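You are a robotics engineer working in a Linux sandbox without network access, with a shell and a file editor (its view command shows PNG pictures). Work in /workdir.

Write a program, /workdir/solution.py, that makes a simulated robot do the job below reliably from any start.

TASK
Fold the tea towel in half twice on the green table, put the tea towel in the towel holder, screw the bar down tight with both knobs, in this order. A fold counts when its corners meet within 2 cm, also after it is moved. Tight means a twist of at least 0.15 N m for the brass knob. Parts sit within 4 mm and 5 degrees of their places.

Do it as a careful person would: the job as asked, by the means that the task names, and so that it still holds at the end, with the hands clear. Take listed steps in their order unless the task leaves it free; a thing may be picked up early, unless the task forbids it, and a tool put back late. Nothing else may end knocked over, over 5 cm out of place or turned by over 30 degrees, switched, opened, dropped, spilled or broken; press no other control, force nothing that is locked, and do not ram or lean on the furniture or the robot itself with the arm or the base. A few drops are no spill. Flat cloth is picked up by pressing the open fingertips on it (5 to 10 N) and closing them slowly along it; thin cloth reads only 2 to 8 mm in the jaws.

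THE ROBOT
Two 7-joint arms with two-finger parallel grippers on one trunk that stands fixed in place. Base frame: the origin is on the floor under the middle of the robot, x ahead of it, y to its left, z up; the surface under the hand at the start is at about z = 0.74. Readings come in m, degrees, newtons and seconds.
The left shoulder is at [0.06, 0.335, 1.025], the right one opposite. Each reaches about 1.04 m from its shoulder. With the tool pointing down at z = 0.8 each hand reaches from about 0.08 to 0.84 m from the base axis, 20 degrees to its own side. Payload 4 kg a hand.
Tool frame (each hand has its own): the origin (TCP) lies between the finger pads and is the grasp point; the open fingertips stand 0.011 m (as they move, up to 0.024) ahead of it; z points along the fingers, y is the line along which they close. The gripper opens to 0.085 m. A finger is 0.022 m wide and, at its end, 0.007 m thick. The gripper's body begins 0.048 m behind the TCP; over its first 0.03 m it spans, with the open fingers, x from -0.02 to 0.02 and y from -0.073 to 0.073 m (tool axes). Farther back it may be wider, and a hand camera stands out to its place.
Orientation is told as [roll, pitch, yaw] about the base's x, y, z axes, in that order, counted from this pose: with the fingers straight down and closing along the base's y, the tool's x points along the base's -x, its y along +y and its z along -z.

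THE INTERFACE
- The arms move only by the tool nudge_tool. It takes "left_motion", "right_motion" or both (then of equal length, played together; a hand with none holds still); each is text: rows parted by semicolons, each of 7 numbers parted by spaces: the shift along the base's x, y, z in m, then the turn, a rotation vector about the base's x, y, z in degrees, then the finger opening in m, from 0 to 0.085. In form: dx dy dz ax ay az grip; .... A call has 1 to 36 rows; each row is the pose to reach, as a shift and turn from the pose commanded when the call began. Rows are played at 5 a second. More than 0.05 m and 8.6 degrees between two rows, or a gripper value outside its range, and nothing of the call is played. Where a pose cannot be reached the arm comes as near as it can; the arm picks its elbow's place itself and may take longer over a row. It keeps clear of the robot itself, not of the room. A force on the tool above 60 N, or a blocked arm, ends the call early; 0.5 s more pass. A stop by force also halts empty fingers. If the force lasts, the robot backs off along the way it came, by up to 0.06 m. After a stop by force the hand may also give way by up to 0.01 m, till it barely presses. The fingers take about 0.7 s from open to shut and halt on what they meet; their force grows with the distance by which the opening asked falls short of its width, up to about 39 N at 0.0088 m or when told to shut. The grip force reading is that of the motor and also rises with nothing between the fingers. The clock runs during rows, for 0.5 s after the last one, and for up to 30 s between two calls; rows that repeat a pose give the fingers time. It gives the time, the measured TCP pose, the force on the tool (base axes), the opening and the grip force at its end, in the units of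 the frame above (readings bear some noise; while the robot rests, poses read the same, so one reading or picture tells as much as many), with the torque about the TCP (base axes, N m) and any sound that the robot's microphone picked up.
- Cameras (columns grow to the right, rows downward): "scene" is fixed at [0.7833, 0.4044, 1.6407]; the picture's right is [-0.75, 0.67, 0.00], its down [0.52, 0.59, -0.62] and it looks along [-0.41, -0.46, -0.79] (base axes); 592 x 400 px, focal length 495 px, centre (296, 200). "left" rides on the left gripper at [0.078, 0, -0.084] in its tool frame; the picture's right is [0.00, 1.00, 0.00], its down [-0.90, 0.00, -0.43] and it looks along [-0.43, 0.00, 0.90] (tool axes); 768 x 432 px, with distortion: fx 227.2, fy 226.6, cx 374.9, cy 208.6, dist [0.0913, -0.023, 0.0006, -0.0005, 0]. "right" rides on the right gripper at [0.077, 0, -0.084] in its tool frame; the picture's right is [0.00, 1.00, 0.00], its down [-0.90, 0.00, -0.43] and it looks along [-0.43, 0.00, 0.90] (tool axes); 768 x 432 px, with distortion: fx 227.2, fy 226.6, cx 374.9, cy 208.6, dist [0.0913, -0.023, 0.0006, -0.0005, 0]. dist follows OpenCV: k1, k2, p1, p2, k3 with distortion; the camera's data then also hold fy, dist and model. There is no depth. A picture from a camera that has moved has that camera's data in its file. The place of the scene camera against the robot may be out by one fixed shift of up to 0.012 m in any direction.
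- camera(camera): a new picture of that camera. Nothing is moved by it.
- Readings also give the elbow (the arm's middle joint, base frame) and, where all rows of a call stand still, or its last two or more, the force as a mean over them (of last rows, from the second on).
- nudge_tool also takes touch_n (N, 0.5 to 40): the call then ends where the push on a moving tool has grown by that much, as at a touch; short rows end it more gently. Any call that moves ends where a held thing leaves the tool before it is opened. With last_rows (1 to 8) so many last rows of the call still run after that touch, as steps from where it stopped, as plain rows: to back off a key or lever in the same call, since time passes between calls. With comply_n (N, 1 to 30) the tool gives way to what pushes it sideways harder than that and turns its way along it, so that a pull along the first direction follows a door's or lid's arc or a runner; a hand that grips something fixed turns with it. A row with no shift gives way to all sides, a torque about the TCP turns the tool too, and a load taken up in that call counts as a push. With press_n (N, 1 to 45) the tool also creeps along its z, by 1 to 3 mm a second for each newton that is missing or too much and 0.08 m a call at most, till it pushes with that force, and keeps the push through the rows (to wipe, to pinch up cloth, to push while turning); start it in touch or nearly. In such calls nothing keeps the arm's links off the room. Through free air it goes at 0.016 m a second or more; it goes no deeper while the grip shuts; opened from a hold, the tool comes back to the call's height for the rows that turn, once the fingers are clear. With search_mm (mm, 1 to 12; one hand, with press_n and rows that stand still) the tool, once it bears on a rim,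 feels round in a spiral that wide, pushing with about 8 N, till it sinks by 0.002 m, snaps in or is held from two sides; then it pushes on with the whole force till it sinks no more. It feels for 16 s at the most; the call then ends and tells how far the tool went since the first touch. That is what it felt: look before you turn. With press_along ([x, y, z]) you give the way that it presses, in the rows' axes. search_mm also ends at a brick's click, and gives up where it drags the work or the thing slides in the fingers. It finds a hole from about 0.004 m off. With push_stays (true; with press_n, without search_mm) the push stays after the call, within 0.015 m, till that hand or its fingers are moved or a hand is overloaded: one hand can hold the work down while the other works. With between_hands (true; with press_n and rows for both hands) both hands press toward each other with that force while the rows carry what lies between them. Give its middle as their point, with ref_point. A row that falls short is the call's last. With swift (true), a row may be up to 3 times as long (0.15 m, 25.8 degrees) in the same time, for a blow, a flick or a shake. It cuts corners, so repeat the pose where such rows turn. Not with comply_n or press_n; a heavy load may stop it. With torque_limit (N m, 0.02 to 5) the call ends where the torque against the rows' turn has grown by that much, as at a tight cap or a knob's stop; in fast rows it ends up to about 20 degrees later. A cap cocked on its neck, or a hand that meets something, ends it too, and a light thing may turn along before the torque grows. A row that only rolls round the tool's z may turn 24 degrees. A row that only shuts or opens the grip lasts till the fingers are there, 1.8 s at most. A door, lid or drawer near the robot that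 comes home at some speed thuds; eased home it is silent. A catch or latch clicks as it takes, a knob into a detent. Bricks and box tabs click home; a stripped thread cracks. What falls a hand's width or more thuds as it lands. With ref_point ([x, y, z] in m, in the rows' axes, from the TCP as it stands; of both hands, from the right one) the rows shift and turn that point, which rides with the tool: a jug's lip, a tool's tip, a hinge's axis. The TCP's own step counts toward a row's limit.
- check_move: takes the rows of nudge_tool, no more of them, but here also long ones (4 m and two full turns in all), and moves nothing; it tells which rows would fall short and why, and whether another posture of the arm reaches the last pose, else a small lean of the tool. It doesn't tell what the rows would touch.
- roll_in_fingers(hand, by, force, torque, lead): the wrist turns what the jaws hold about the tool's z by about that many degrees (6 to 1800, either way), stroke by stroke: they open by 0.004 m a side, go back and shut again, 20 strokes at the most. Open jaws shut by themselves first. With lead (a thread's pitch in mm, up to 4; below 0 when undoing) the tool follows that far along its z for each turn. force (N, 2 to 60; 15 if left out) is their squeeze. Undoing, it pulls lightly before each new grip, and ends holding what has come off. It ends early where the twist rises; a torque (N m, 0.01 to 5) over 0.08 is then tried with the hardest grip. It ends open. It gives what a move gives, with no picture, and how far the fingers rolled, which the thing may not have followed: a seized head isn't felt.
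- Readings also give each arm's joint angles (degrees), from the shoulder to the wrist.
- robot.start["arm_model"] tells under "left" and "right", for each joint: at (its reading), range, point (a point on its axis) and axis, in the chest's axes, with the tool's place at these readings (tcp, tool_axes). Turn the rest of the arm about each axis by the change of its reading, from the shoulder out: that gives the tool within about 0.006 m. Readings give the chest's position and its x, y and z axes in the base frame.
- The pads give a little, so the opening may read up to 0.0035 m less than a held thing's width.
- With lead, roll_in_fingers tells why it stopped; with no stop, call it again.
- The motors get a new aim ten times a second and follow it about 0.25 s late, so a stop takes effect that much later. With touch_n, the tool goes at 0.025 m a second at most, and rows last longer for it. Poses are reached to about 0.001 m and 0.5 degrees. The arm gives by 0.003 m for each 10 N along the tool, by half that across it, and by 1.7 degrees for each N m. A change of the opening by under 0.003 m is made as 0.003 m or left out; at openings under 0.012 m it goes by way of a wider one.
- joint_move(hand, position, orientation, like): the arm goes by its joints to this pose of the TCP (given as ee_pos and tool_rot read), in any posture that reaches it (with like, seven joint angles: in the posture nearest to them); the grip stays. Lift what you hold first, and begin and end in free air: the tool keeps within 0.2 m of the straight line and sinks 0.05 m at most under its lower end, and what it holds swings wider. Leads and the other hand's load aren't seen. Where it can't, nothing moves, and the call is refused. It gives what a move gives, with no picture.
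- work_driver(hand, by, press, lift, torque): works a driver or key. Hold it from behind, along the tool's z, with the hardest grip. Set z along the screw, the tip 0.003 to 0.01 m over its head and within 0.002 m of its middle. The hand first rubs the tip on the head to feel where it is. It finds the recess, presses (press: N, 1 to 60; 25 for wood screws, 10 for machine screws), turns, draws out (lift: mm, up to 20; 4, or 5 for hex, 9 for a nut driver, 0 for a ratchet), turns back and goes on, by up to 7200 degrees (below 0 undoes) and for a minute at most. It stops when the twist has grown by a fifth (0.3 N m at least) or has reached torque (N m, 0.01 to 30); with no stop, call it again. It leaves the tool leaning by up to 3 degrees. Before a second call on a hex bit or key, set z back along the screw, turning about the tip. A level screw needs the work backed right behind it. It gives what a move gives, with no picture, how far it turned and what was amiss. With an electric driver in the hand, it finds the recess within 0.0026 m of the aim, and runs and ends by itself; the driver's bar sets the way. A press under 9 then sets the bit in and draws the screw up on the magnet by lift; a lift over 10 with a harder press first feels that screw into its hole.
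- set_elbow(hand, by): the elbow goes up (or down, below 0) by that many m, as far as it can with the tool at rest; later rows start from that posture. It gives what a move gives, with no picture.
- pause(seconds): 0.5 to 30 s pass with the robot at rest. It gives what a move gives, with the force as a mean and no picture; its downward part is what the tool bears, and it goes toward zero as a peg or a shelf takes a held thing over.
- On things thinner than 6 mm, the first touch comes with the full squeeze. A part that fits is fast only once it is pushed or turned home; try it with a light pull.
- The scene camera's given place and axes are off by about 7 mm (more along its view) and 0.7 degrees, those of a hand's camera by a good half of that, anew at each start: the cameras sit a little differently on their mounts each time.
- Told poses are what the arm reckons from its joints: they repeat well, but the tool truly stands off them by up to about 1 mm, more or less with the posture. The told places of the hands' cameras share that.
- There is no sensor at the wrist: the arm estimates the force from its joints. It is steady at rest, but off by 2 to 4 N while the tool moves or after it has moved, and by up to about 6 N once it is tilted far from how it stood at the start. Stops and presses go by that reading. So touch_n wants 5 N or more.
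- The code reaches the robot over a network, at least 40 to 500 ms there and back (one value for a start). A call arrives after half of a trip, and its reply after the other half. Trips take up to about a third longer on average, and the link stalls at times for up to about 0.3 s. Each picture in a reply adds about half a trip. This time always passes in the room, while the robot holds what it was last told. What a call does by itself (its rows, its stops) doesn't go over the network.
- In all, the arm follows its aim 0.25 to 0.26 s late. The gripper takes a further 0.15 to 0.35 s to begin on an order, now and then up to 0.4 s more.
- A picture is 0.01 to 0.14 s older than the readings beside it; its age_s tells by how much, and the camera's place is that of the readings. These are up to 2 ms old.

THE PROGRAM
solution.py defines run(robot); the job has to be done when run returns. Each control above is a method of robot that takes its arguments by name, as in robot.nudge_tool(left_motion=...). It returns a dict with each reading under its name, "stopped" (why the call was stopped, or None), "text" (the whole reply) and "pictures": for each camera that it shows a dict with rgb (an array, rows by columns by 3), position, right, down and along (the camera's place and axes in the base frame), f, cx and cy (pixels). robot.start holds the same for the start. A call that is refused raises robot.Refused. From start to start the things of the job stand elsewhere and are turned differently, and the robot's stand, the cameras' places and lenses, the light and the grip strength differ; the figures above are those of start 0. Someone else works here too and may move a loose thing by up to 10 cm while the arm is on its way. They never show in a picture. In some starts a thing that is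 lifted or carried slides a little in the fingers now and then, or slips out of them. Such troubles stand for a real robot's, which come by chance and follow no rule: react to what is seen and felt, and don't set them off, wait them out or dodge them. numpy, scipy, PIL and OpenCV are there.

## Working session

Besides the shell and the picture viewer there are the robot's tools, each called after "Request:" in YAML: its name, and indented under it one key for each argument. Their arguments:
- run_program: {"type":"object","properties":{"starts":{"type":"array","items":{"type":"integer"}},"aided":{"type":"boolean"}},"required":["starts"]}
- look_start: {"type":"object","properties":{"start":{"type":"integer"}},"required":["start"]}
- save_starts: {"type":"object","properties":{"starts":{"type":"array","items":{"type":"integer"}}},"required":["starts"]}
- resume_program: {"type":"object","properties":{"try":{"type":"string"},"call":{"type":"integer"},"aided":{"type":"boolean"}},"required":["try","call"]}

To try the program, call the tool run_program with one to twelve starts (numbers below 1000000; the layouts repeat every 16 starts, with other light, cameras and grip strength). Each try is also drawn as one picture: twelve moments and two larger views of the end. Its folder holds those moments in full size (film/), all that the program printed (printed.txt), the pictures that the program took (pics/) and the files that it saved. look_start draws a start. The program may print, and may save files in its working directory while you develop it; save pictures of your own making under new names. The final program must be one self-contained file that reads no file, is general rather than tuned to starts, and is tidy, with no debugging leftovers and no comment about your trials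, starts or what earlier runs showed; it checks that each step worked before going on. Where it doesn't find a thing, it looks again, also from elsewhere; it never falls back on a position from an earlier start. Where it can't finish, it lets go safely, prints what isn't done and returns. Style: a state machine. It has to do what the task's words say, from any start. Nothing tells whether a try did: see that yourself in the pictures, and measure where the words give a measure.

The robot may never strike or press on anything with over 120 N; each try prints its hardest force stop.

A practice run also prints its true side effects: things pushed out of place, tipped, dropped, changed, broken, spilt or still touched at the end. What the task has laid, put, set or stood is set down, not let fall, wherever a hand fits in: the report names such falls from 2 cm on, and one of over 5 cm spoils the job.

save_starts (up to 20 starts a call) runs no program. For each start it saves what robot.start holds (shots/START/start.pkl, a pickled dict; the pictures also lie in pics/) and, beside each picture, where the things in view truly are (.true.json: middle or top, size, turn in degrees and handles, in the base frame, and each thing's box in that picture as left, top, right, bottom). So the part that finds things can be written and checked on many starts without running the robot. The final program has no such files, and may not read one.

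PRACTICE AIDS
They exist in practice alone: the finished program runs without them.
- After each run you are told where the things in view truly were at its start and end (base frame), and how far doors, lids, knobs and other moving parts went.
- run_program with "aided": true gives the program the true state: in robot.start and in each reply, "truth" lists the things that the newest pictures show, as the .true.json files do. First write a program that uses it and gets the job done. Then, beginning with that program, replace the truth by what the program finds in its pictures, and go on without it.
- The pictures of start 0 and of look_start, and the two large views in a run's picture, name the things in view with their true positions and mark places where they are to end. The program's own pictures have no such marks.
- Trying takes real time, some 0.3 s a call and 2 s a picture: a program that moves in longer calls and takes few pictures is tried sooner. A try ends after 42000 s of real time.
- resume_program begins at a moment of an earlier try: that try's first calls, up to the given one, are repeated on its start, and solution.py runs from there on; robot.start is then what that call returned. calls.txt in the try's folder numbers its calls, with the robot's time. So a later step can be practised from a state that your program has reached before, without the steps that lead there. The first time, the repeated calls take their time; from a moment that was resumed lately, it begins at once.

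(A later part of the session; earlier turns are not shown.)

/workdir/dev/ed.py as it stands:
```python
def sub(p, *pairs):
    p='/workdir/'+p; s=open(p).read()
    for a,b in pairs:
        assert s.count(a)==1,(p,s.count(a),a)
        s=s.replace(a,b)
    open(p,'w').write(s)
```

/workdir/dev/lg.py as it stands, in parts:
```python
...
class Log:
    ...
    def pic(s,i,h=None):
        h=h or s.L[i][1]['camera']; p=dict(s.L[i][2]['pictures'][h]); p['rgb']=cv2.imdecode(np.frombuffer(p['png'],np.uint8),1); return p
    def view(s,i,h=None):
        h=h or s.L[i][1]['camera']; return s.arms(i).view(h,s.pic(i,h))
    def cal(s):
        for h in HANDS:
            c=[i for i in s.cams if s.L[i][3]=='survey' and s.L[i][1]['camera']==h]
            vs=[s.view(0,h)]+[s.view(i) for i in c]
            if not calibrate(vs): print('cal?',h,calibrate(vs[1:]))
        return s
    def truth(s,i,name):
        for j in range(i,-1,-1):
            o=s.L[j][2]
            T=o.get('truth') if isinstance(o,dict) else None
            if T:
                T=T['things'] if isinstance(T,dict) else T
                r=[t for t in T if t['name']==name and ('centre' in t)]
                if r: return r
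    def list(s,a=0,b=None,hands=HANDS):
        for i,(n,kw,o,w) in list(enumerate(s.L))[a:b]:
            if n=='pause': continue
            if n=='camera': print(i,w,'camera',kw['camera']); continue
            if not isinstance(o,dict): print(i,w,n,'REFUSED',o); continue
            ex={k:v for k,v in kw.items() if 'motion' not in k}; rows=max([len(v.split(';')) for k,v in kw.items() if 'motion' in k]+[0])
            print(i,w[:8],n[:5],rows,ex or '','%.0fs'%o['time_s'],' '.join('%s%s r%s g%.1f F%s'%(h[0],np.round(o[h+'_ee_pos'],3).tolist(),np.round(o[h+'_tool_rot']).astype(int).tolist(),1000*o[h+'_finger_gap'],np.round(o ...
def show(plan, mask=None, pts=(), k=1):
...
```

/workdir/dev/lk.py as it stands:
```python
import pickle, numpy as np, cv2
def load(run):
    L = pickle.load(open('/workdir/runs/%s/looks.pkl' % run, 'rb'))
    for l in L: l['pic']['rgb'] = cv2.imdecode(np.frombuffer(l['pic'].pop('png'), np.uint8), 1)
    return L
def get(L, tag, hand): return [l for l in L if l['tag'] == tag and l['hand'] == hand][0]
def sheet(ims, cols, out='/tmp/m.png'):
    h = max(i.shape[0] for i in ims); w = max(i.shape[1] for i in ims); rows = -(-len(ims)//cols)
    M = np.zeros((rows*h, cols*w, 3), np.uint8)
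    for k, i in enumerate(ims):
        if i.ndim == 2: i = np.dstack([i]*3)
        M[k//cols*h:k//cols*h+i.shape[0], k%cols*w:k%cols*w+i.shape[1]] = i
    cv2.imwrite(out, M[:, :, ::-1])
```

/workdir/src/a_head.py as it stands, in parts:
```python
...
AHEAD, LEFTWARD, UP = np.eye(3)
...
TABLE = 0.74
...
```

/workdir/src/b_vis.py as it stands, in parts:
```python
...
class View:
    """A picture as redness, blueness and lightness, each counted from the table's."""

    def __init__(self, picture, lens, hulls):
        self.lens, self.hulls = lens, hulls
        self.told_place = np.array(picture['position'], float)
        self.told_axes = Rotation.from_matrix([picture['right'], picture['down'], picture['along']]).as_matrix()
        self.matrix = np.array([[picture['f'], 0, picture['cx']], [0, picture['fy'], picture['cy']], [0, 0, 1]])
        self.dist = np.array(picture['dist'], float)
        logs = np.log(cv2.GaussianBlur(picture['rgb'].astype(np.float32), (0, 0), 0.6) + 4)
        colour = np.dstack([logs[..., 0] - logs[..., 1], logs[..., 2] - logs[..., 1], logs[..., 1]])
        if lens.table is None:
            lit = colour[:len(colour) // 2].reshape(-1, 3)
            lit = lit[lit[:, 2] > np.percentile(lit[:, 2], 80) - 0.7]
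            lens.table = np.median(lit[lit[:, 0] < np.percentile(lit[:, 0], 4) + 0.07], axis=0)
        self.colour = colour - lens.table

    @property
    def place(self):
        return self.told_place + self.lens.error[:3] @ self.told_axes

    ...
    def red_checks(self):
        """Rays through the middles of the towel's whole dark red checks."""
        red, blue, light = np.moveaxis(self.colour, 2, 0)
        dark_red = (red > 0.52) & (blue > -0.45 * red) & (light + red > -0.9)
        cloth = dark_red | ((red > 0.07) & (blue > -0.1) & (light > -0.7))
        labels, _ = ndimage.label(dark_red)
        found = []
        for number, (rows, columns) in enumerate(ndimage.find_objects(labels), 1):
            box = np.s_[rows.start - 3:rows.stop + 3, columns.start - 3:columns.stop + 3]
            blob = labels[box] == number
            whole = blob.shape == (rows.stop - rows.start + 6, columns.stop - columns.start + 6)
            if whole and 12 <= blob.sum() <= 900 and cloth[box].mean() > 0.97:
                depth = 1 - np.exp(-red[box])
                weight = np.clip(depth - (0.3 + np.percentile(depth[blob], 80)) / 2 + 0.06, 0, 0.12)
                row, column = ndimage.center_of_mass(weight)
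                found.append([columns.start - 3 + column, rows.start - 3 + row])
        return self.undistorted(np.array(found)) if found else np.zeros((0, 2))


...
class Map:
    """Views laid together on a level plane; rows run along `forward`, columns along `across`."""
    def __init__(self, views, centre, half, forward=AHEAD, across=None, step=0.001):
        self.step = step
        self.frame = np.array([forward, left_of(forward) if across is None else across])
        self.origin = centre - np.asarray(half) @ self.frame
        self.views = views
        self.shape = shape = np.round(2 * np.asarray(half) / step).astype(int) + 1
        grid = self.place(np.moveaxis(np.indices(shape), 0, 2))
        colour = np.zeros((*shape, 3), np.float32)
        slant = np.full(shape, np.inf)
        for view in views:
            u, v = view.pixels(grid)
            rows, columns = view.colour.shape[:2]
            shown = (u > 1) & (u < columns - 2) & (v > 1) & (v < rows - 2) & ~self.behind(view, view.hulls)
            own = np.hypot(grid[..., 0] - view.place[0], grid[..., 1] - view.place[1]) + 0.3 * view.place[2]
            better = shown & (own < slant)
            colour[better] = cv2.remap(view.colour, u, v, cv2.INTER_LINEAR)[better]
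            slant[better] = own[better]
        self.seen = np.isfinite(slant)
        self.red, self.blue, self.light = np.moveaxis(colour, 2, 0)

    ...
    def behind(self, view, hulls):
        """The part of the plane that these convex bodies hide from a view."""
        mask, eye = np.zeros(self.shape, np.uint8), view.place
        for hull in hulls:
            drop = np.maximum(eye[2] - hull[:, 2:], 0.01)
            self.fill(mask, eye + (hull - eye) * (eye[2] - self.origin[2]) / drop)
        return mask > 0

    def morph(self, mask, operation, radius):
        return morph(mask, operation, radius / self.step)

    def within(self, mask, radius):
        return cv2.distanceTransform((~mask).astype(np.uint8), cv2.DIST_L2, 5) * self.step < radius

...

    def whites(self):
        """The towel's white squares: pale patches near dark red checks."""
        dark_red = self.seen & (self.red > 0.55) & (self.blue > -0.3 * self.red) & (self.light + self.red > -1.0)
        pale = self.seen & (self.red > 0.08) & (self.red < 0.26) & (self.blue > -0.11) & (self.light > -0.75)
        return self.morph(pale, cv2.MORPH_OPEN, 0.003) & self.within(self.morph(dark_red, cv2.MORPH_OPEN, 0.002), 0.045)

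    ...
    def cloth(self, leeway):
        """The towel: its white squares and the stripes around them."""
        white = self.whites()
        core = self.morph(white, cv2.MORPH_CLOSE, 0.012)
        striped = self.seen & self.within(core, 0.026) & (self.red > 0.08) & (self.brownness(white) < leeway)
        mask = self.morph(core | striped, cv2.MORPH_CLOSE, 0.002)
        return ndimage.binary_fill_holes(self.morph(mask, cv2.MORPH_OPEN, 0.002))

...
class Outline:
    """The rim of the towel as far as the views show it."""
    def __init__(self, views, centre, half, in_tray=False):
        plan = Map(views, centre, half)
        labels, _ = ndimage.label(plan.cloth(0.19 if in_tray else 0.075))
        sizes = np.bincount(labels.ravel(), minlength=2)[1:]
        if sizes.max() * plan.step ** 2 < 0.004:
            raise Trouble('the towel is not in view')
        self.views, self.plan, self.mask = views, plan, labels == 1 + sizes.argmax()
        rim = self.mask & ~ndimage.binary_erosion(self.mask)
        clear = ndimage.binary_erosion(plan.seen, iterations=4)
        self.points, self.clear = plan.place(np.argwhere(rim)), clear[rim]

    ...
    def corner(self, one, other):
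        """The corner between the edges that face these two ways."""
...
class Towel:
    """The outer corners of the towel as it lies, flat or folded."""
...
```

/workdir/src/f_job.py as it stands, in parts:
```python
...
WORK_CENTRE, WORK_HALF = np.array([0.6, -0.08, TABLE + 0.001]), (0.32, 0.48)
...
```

View /tmp/m.png

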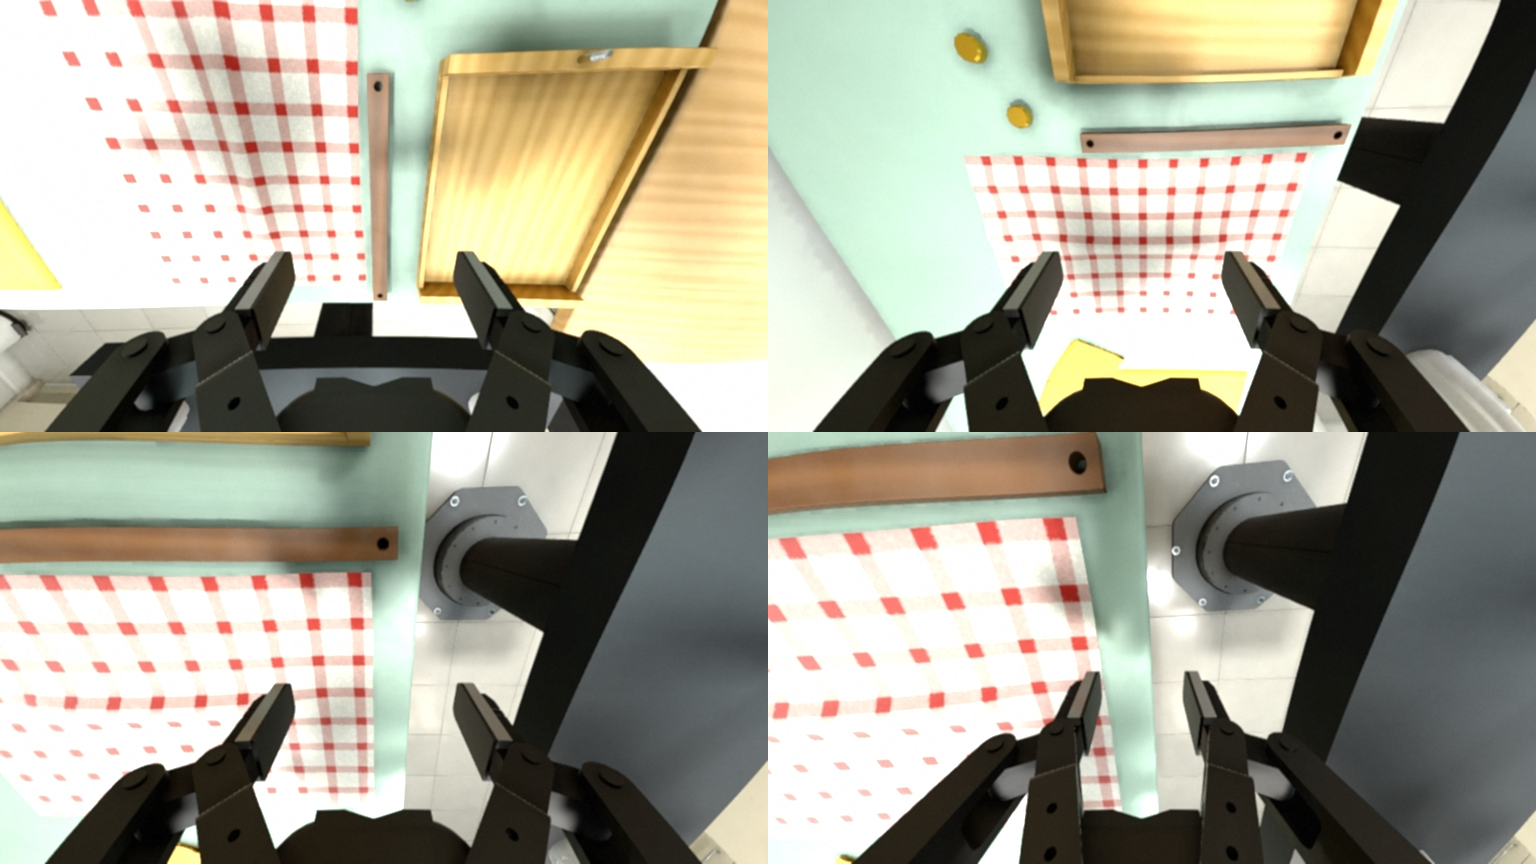

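```bash
cd /workdir; cat > /tmp/e.py <<'E'
exec(open('/workdir/dev/ed.py').read())
sub('src/b_vis.py',("""        self.colour = colour - lens.table
""","""        self.colour = colour - lens.table
        # Where glare burns out more than one of the towel's white squares, table and towel look alike.
        burnt = (logs > np.log((238, 251, 238))).all(axis=2)
        self.blinded = morph(burnt, cv2.MORPH_OPEN, 0.017 * picture['f'] / max(self.told_place[2] - TABLE, 0.1))
"""),
("""& ~self.behind(view, view.hulls)
""","""& ~self.behind(view, view.hulls)
            shown &= cv2.remap(view.blinded.astype(np.uint8), u, v, cv2.INTER_NEAREST) == 0
"""))
E
python3 /tmp/e.py; cat > /tmp/a.py <<'E'
exec(open('/workdir/dev/lg.py').read())
g=Log('024_start32').cal()
ims=[]
def t(ids,c=WORK_CENTRE,h=WORK_HALF,full=True):
    vs=[g.view(i) for i in ids]; o=Outline(vs,c,h); pts=[]
    try: pts=Towel(o).corners if full else [o.corner(-AHEAD,-LEFTWARD)]; print(ids,np.array(pts)[:,:2].round(4).tolist())
    except Trouble as e: print(ids,e)
    ims.append(show(o.plan,o.mask,pts,1 if full else 2))
t([12,13]); t([5,12,16,7,13,18]); t([29,30]); t([23],np.array([.367,-.077,.741]),(.12,.12),False)
print(g.truth(13,'tea towel')[0].get('own_corners'))
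sheet([cv2.resize(im,None,fx=.8,fy=.8,interpolation=cv2.INTER_AREA) for im in ims],2)
E
python3 /tmp/a.py
```

```text
[12, 13] an edge of the towel is hidden
[5, 12, 16, 7, 13, 18] [[0.3156, -0.024], [0.8028, -0.076], [0.804, 0.237], [0.368, 0.238]]
[29, 30] an edge of the towel is hidden
[23] [[0.367, -0.077]]
[[0.802, -0.074, 0.741], [0.804, 0.237, 0.741], [0.366, 0.238, 0.741], [0.367, -0.077, 0.742]]
```

View /tmp/m.png

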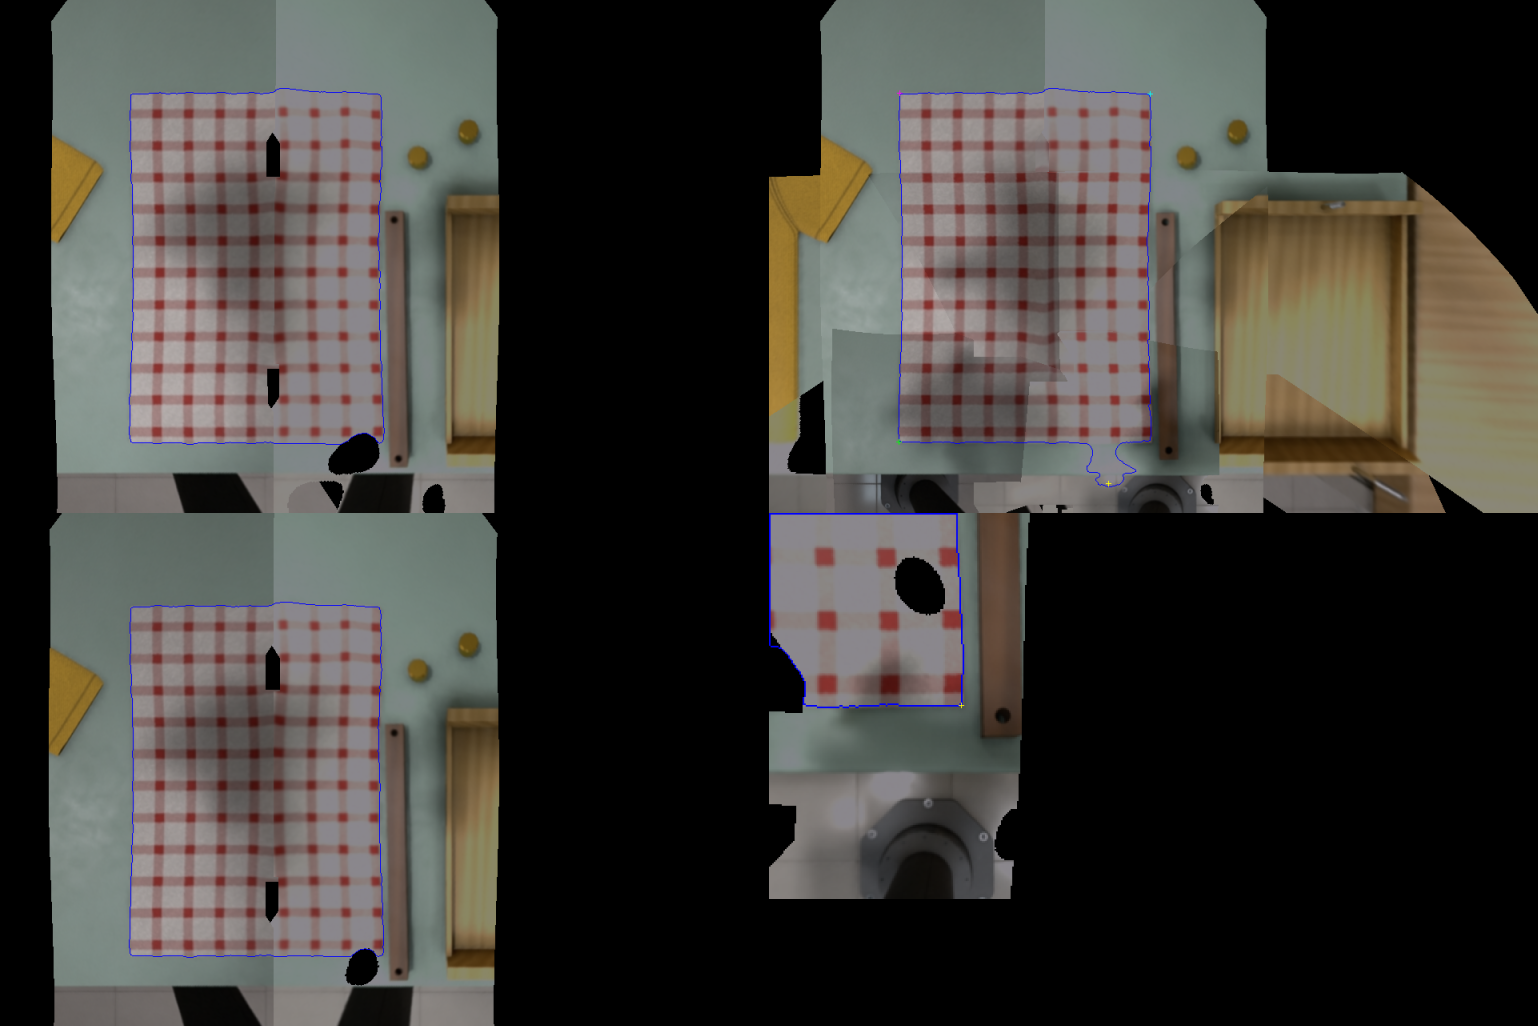

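```bash
cd /workdir; cat > /tmp/e.py <<'E'
exec(open('/workdir/dev/ed.py').read())
sub('src/b_vis.py',("""        self.colour = colour - lens.table
        # Where glare burns out more than one of the towel's white squares, table and towel look alike.
        burnt = (logs > np.log((238, 251, 238))).all(axis=2)
        self.blinded = morph(burnt, cv2.MORPH_OPEN, 0.017 * picture['f'] / max(self.told_place[2] - TABLE, 0.1))
""","""        self.colour = np.dstack([colour - lens.table, (logs > np.log((236, 250, 230))).all(axis=2)]).astype(np.float32)
"""),
("""            shown &= cv2.remap(view.blinded.astype(np.uint8), u, v, cv2.INTER_NEAREST) == 0
""",""),
('''"""A picture as redness, blueness and lightness, each counted from the table's."""''','''"""A picture as redness, blueness and lightness, each counted from the table's, and where it is burnt out."""'''),
("red, blue, light = np.moveaxis(self.colour, 2, 0)","red, blue, light, _ = np.moveaxis(self.colour, 2, 0)"),
("colour = np.zeros((*shape, 3), np.float32)","colour = np.zeros((*shape, 4), np.float32)"),
("self.red, self.blue, self.light = np.moveaxis(colour, 2, 0)","self.red, self.blue, self.light, self.burnt = np.moveaxis(colour, 2, 0)"),
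("""        mask = self.morph(core | striped, cv2.MORPH_CLOSE, 0.002)
""","""        # Burnt-out table looks like white cloth, but lacks stripes beside it in one of the two directions.
        size = int(0.06 / self.step)
        pink = striped & (self.red > 0.2)
        amid = ndimage.maximum_filter1d(pink, size, axis=0) & ndimage.maximum_filter1d(pink, size, axis=1)
        mask = self.morph((core | striped) & (amid | (self.burnt < 0.5)), cv2.MORPH_CLOSE, 0.002)
"""))
E
python3 /tmp/e.py; python3 /tmp/a.py
```

```text
[12, 13] [[0.3738, -0.0785], [0.801, -0.076], [0.8029, 0.237], [0.367, 0.238]]
[5, 12, 16, 7, 13, 18] [[0.371, -0.0773], [0.801, -0.076], [0.8029, 0.237], [0.368, 0.238]]
[29, 30] [[0.3731, -0.078], [0.803, -0.0757], [0.8029, 0.237], [0.367, 0.238]]
[23] [[0.367, -0.077]]
[[0.802, -0.074, 0.741], [0.804, 0.237, 0.741], [0.366, 0.238, 0.741], [0.367, -0.077, 0.742]]
```

View /tmp/m.png

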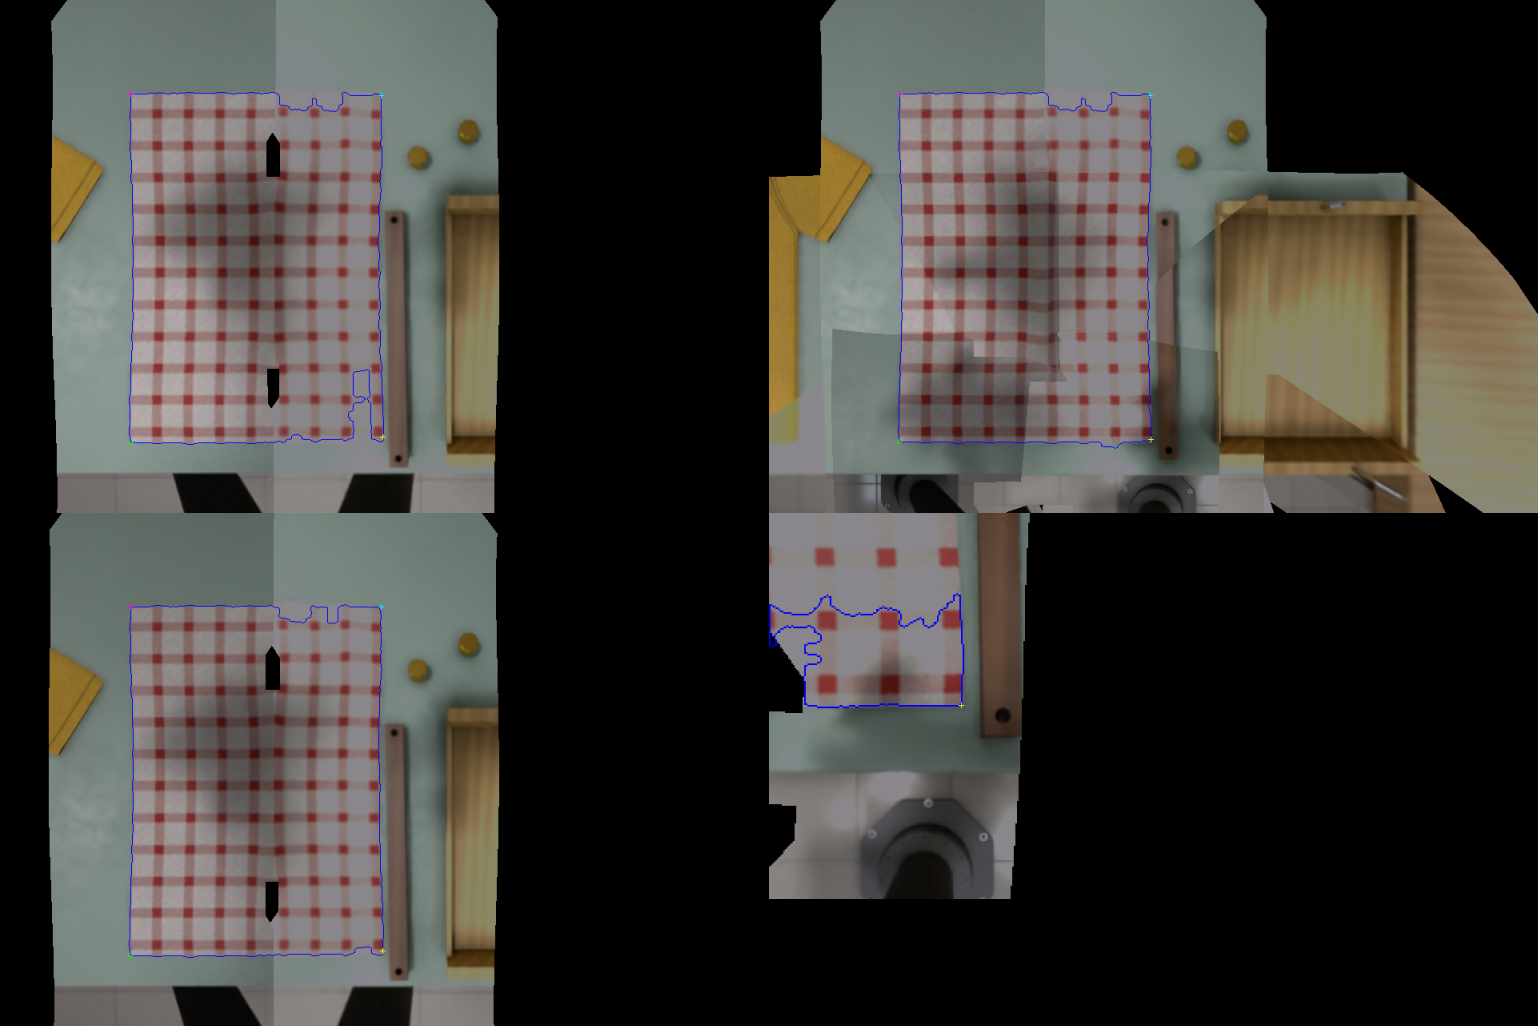

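```bash
cd /workdir; cat > /tmp/e.py <<'E'
exec(open('/workdir/dev/ed.py').read())
sub('src/b_vis.py',
("""        # Burnt-out table looks like white cloth, but lacks stripes beside it in one of the two directions.
        size = int(0.06 / self.step)
        pink = striped & (self.red > 0.2)
        amid = ndimage.maximum_filter1d(pink, size, axis=0) & ndimage.maximum_filter1d(pink, size, axis=1)
        mask = self.morph((core | striped) & (amid | (self.burnt < 0.5)), cv2.MORPH_CLOSE, 0.002)
""","""        mask = self.morph((core | striped) & ~self.glare(), cv2.MORPH_CLOSE, 0.002)
"""),
("""    def whites(self):
""","""    def glare(self):
        \"\"\"Burnt-out cells that may be table: it pales around them, and stripes are missing to one side.\"\"\"
        burnt, size = self.burnt > 0.5, int(0.06 / self.step)
        paling = self.morph(~burnt & (self.red > 0.03) & (self.red < 0.09), cv2.MORPH_OPEN, 0.002)
        striped = [ndimage.maximum_filter1d(self.red > 0.17, size, axis) for axis in (0, 1)]
        return burnt & self.within(paling, 0.025) & ~(striped[0] & striped[1])

    def whites(self):
"""),
("clear = ndimage.binary_erosion(plan.seen, iterations=4)","clear = ndimage.binary_erosion(plan.seen & ~plan.glare(), iterations=4)"))
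E
python3 /tmp/e.py; python3 /tmp/a.py
```

```text
[12, 13] [[0.331, -0.0783], [0.8027, -0.076], [0.8029, 0.237], [0.367, 0.238]]
[5, 12, 16, 7, 13, 18] a corner of the towel is hidden
[29, 30] [[0.3556, -0.0747], [0.8024, -0.0757], [0.8029, 0.237], [0.367, 0.238]]
[23] [[0.367, -0.077]]
[[0.802, -0.074, 0.741], [0.804, 0.237, 0.741], [0.366, 0.238, 0.741], [0.367, -0.077, 0.742]]
```

View /tmp/m.png

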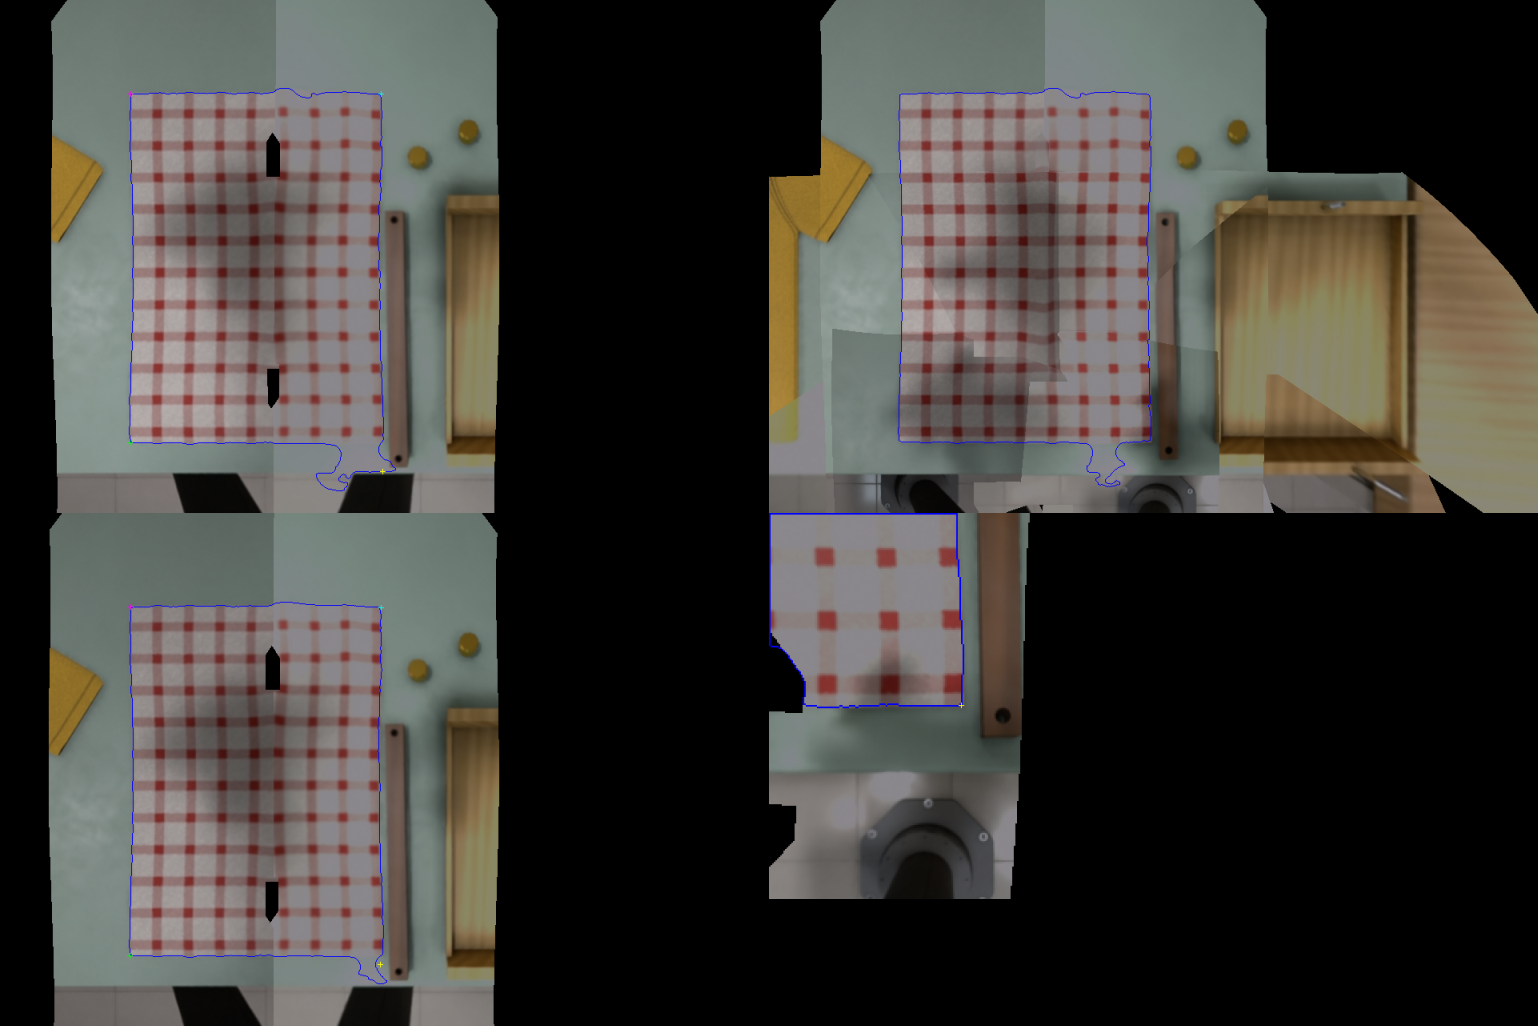

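```bash
cd /workdir; cat > /tmp/e.py <<'E'
exec(open('/workdir/dev/ed.py').read())
sub('src/b_vis.py',
("""        mask = self.morph((core | striped) & ~self.glare(), cv2.MORPH_CLOSE, 0.002)
        return ndimage.binary_fill_holes(self.morph(mask, cv2.MORPH_OPEN, 0.002))
""","""        glare = self.glare(striped & (self.red > 0.18))
        mask = self.morph((core | striped) & ~glare, cv2.MORPH_CLOSE, 0.002)
        return ndimage.binary_fill_holes(self.morph(mask, cv2.MORPH_OPEN, 0.002)), glare
"""),
('''"""The towel: its white squares and the stripes around them."""''','''"""The towel, as its white squares and the stripes around them, and where glare leaves that open."""'''),
("def glare(self):","def glare(self, pink):"),
("""        striped = [ndimage.maximum_filter1d(self.red > 0.17, size, axis) for axis in (0, 1)]
        return burnt & self.within(paling, 0.025) & ~(striped[0] & striped[1])
""","""        amid = ndimage.maximum_filter1d(pink, size, axis=0) & ndimage.maximum_filter1d(pink, size, axis=1)
        return burnt & self.within(paling, 0.025) & ~amid
"""),
("""        labels, _ = ndimage.label(plan.cloth(0.19 if in_tray else 0.075))
""","""        cloth, glare = plan.cloth(0.19 if in_tray else 0.075)
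        labels, _ = ndimage.label(cloth)
"""),
("plan.seen & ~plan.glare()","plan.seen & ~glare"))
E
python3 /tmp/e.py; python3 /tmp/a.py; grep -n "\.cloth(" src/*.py
```

```text
[12, 13] [[0.331, -0.0783], [0.8027, -0.076], [0.8029, 0.237], [0.367, 0.238]]
[5, 12, 16, 7, 13, 18] a corner of the towel is hidden
[29, 30] [[0.3556, -0.0747], [0.8024, -0.0757], [0.8029, 0.237], [0.367, 0.238]]
[23] [[0.367, -0.077]]
[[0.802, -0.074, 0.741], [0.804, 0.237, 0.741], [0.366, 0.238, 0.741], [0.367, -0.077, 0.742]]
src/b_vis.py:235:        cloth, glare = plan.cloth(0.19 if in_tray else 0.075)
```

```bash
cd /workdir; cat > /tmp/b.py <<'E'
exec(open('/workdir/dev/lg.py').read())
g=Log('024_start32').cal()
ims=[]
for ids in ([13],[18]):
    p=Map([g.view(i) for i in ids],np.array([.37,-.05,.741]),(.07,.08))
    m,gl=p.cloth(.075); burnt=p.burnt>.5
    pal=p.morph(~burnt & (p.red > 0.03) & (p.red < 0.09), cv2.MORPH_OPEN, 0.002)
    ims+=[show(p,x,[],2) for x in (burnt,pal,gl,m)]
    print(p.red[55,::6].round(2)); print(p.burnt[55,::6].round(1))
sheet(ims,4)
E
python3 /tmp/b.py
```

```text
[-0.01 -0.01 -0.02  0.03  0.31  0.3   0.33  0.27 -0.    0.04  0.09  0.11  0.1   0.11  0.11  0.1   0.08  0.07  0.06  0.04  0.04  0.04  0.04  0.05  0.04  0.03  0.03]
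[0.  0.  0.  0.  0.  0.  0.  0.  0.  0.8 1.  1.  1.  1.  1.  1.  1.  1.  1.  1.  1.  1.  1.  1.  1.  0.  0.8]
[-0.03 -0.03 -0.05  0.02  0.44  0.6   0.45  0.29 -0.06 -0.03 -0.01 -0.01 -0.01 -0.01 -0.01 -0.    0.01  0.05  0.06  0.05  0.08  0.06  0.05  0.03  0.01 -0.01 -0.02]
[0. 0. 0. 0. 0. 0. 0. 0. 0. 0. 0. 0. 0. 0. 0. 0. 0. 1. 1. 1. 1. 1. 1. 0. 0. 0. 0.]
```

View /tmp/m.png

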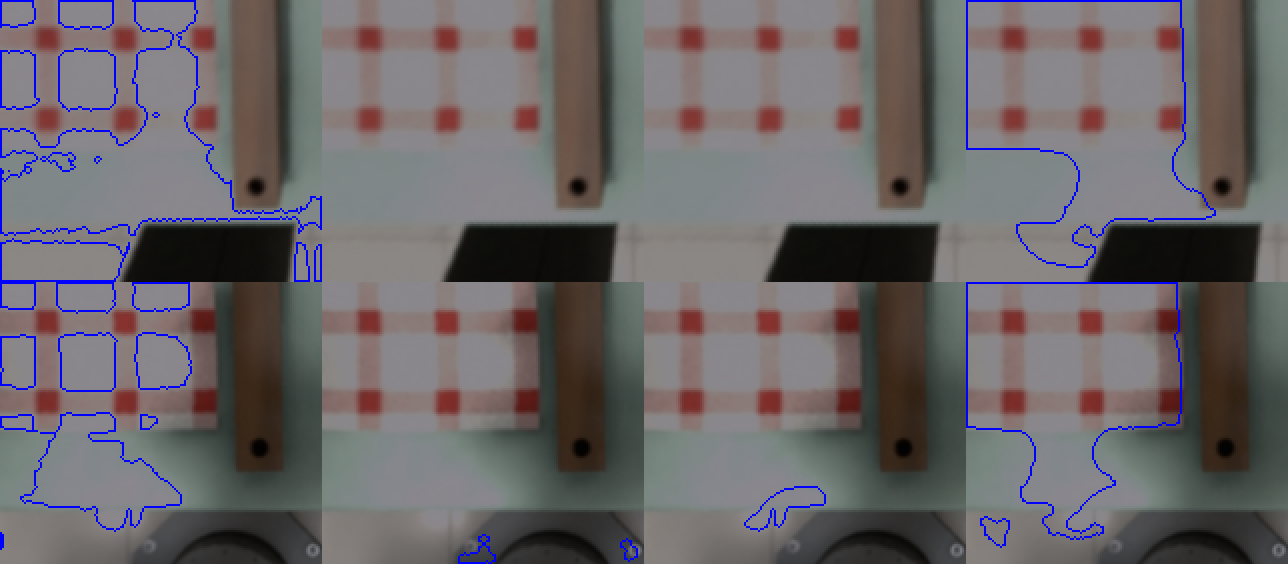

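```bash
cd /workdir; sed -i 's/paling = self.morph(~burnt & (self.red > 0.03)/paling = self.morph((self.red > 0.03)/' src/b_vis.py; python3 /tmp/a.py
```

```text
[12, 13] a corner of the towel is hidden
[5, 12, 16, 7, 13, 18] [[0.3702, -0.0774], [0.8024, -0.076], [0.8029, 0.237], [0.368, 0.238]]
[29, 30] an edge of the towel is hidden
[23] [[0.367, -0.077]]
[[0.802, -0.074, 0.741], [0.804, 0.237, 0.741], [0.366, 0.238, 0.741], [0.367, -0.077, 0.742]]
```

View /tmp/m.png

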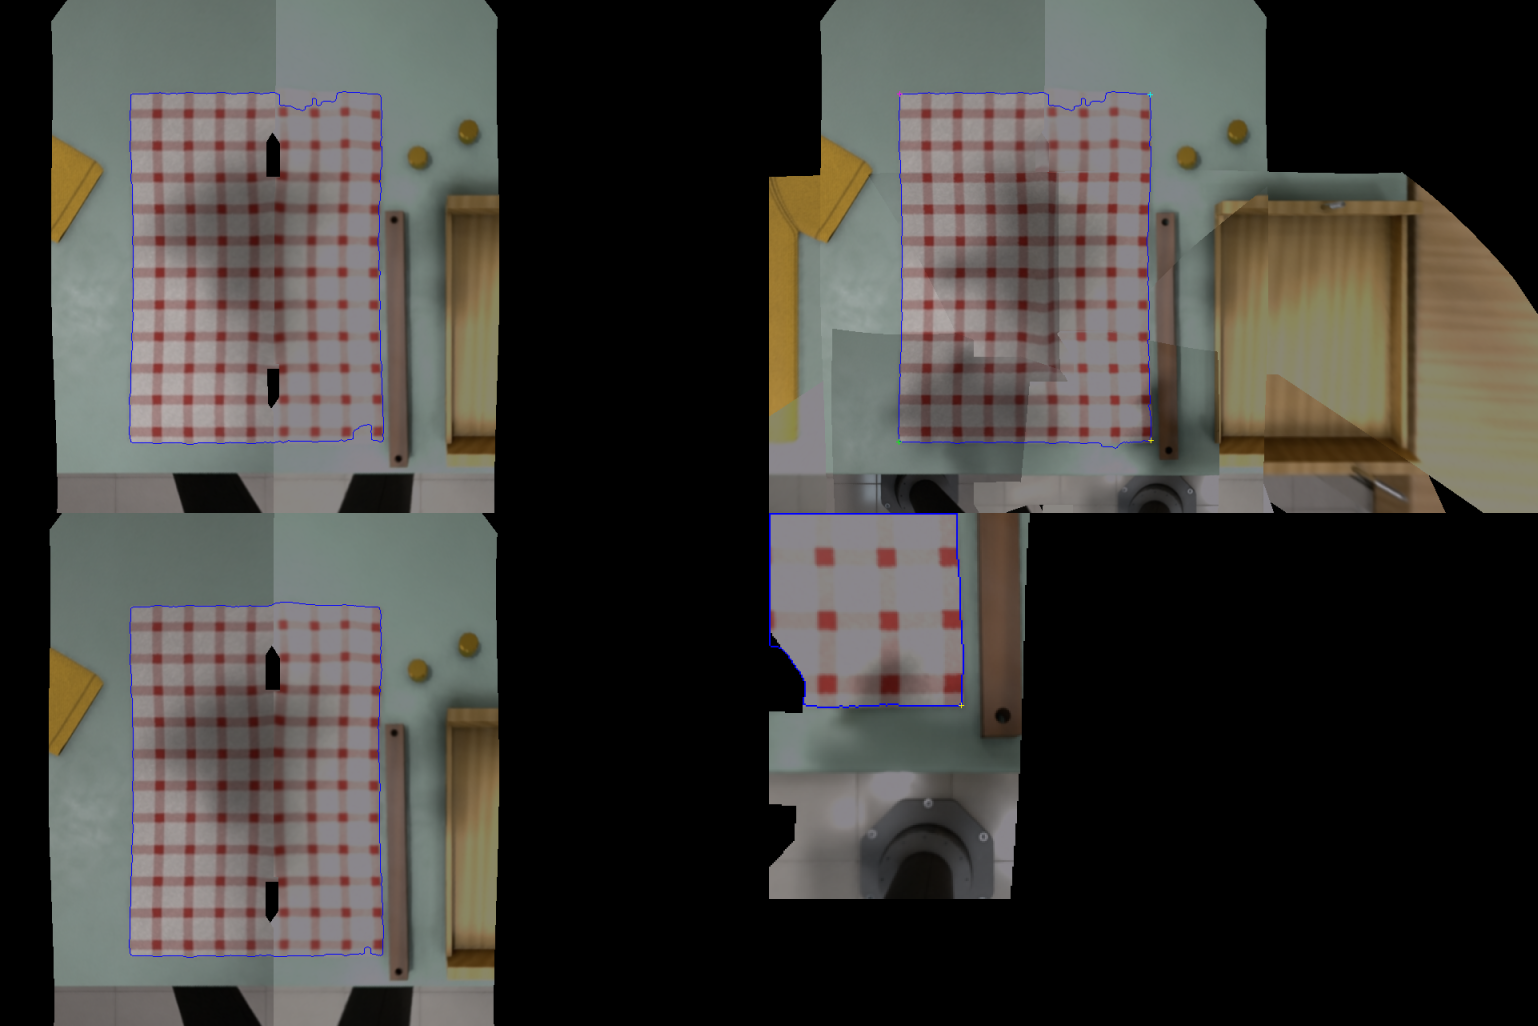

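```bash
cd /workdir; cat > /tmp/a.py <<'E'
exec(open('/workdir/dev/lg.py').read())
for run in ('024_start36','024_start37','024_start38'):
    g=Log(run)
    idx=[i for i,l in enumerate(g.L) if l[3]=='fold_twice']
    print(run)
    for i in idx[3:16]:
        if g.L[i][0]!='nudge_tool': continue
        g.list(i,i+1)
        T=g.L[i][2].get('truth'); T=T['things'] if isinstance(T,dict) else T
        for t in T or []:
            if t['name']=='tea towel': print('      ',(1000*np.array(t['own_corners'])).round().astype(int).tolist())
g=Log('024_start36'); c=[i for i in g.cams if g.L[i][3]=='fold_twice']; print(c)
sheet([g.pic(i)['rgb'] for i in c[:4]],2)
E
python3 /tmp/a.py | cut -c1-260
```

```text
024_start36
53 fold_twi nudge 2  113s l[0.592,-0.026,0.785] r[-2,0,-179] g58.5 F[0,0,1] r[0.432,-0.033,0.787] r[-3,0,-179] g54.0 F[0,0,1] 
       [[624, -47, 741], [625, 266, 741], [626, 266, 743], [625, -46, 751]]
54 fold_twi nudge 5 {'touch_n': 9} 115s l[0.592,-0.026,0.763] r[-3,0,-179] g58.5 F[0,0,0] r[0.432,-0.033,0.765] r[-3,0,-180] g54.0 F[0,0,1] 
       [[624, -47, 741], [625, 266, 741], [626, 266, 743], [625, -46, 751]]
55 fold_twi nudge 7 {'press_n': 8} 117s l[0.592,-0.027,0.76] r[-2,0,-180] g59.1 F[-3,1,9] r[0.432,-0.033,0.762] r[-3,0,-179] g54.3 F[1,0,8] 
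       [[624, -48, 741], [625, 266, 741], [626, 266, 743], [625, -46, 752]]
56 fold_twi nudge 31  124s l[0.591,-0.006,0.765] r[-7,0,-179] g8.1 F[-2,-2,8] r[0.433,-0.01,0.765] r[-8,0,-179] g6.3 F[3,-1,5] 
       [[621, -5, 741], [631, 258, 741], [642, 242, 743], [620, -17, 750]]
57 fold_twi nudge 3  126s l[0.591,-0.014,0.799] r[0,0,-180] g8.1 F[-3,-1,0] r[0.432,-0.023,0.804] r[0,0,-179] g6.3 F[2,1,0] 
       [[618, -16, 773], [632, 243, 741], [642, 227, 743], [620, -27, 785]]
60 fold_twi nudge 10  130s l[0.59,0.023,0.884] r[0,0,-180] g8.1 F[0,-1,0] r[0.432,0.019,0.888] r[0,0,-179] g6.3 F[0,1,2] 
       [[617, 22, 859], [635, 157, 741], [645, 140, 743], [619, 10, 871]]
024_start37
62 fold_twi nudge 2  145s l[0.592,-0.028,0.785] r[-2,0,-180] g58.4 F[0,-1,0] r[0.43,-0.03,0.786] r[-3,0,-179] g54.5 F[2,0,0] 
       [[623, -46, 741], [626, 266, 741], [627, 266, 743], [623, -46, 752]]
63 fold_twi nudge 5 {'touch_n': 9} 147s l[0.592,-0.028,0.764] r[-2,0,-180] g58.4 F[0,-2,1] r[0.43,-0.03,0.764] r[-3,0,-179] g54.5 F[2,1,-1] 
       [[623, -46, 741], [626, 266, 741], [627, 266, 743], [623, -46, 752]]
64 fold_twi nudge 7 {'press_n': 8} 149s l[0.592,-0.028,0.761] r[-2,0,-180] g58.8 F[-1,0,8] r[0.43,-0.03,0.761] r[-2,0,-180] g54.8 F[1,-1,7] 
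       [[623, -47, 741], [626, 266, 741], [627, 266, 743], [623, -46, 752]]
65 fold_twi nudge 31  161s l[0.592,-0.006,0.765] r[-7,0,-180] g8.0 F[0,-2,4] r[0.43,-0.008,0.765] r[-7,0,-180] g6.4 F[2,-2,6] 
       [[621, -4, 741], [628, 264, 741], [630, 263, 743], [620, -15, 748]]
66 fold_twi nudge 3  162s l[0.592,-0.016,0.799] r[0,0,-180] g7.6 F[1,0,-1] r[0.43,-0.021,0.801] r[0,0,-180] g6.0 F[1,0,-3] 
       [[618, -16, 770], [621, 253, 741], [622, 253, 743], [620, -26, 782]]
69 fold_twi nudge 10  167s l[0.592,0.022,0.882] r[0,0,-180] g7.6 F[0,-1,1] r[0.43,0.02,0.885] r[0,0,-179] g6.0 F[3,0,-1] 
       [[618, 21, 852], [620, 172, 741], [622, 172, 743], [620, 11, 863]]
024_start38
62 fold_twi nudge 2  132s l[0.595,-0.027,0.786] r[-2,0,179] g58.0 F[0,1,2] r[0.431,-0.031,0.786] r[-2,0,179] g54.0 F[0,-1,2] 
       [[622, -48, 741], [629, 265, 741], [631, 264, 743], [623, -44, 754]]
63 fold_twi nudge 5 {'touch_n': 9} 133s l[0.595,-0.027,0.763] r[-2,0,179] g58.0 F[1,1,1] r[0.432,-0.03,0.765] r[-3,0,179] g54.0 F[0,0,1] 
       [[622, -48, 741], [629, 265, 741], [631, 264, 743], [623, -44, 754]]
64 fold_twi nudge 7 {'press_n': 8} 135s l[0.595,-0.028,0.76] r[-2,0,179] g58.5 F[-1,0,7] r[0.431,-0.03,0.761] r[-2,0,179] g54.9 F[-2,0,9] 
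       [[622, -48, 741], [629, 265, 741], [631, 264, 743], [623, -44, 754]]
65 fold_twi nudge 31  142s l[0.595,-0.005,0.765] r[-7,0,179] g7.3 F[-1,-1,4] r[0.433,-0.008,0.765] r[-7,0,179] g7.6 F[-1,-4,5] 
       [[622, -5, 741], [627, 265, 741], [629, 264, 743], [622, -14, 749]]
66 fold_twi nudge 3  144s l[0.595,-0.016,0.801] r[0,0,179] g7.3 F[0,0,0] r[0.432,-0.02,0.802] r[0,0,179] g7.3 F[1,-1,-2] 
       [[622, -19, 776], [623, 255, 741], [625, 254, 743], [621, -26, 786]]
69 fold_twi nudge 10  148s l[0.596,0.024,0.884] r[0,0,179] g7.3 F[1,2,1] r[0.433,0.02,0.888] r[0,0,179] g7.3 F[1,0,-1] 
       [[623, 20, 860], [625, 166, 741], [627, 166, 743], [623, 13, 869]]
[50, 52, 59, 62, 64]
```

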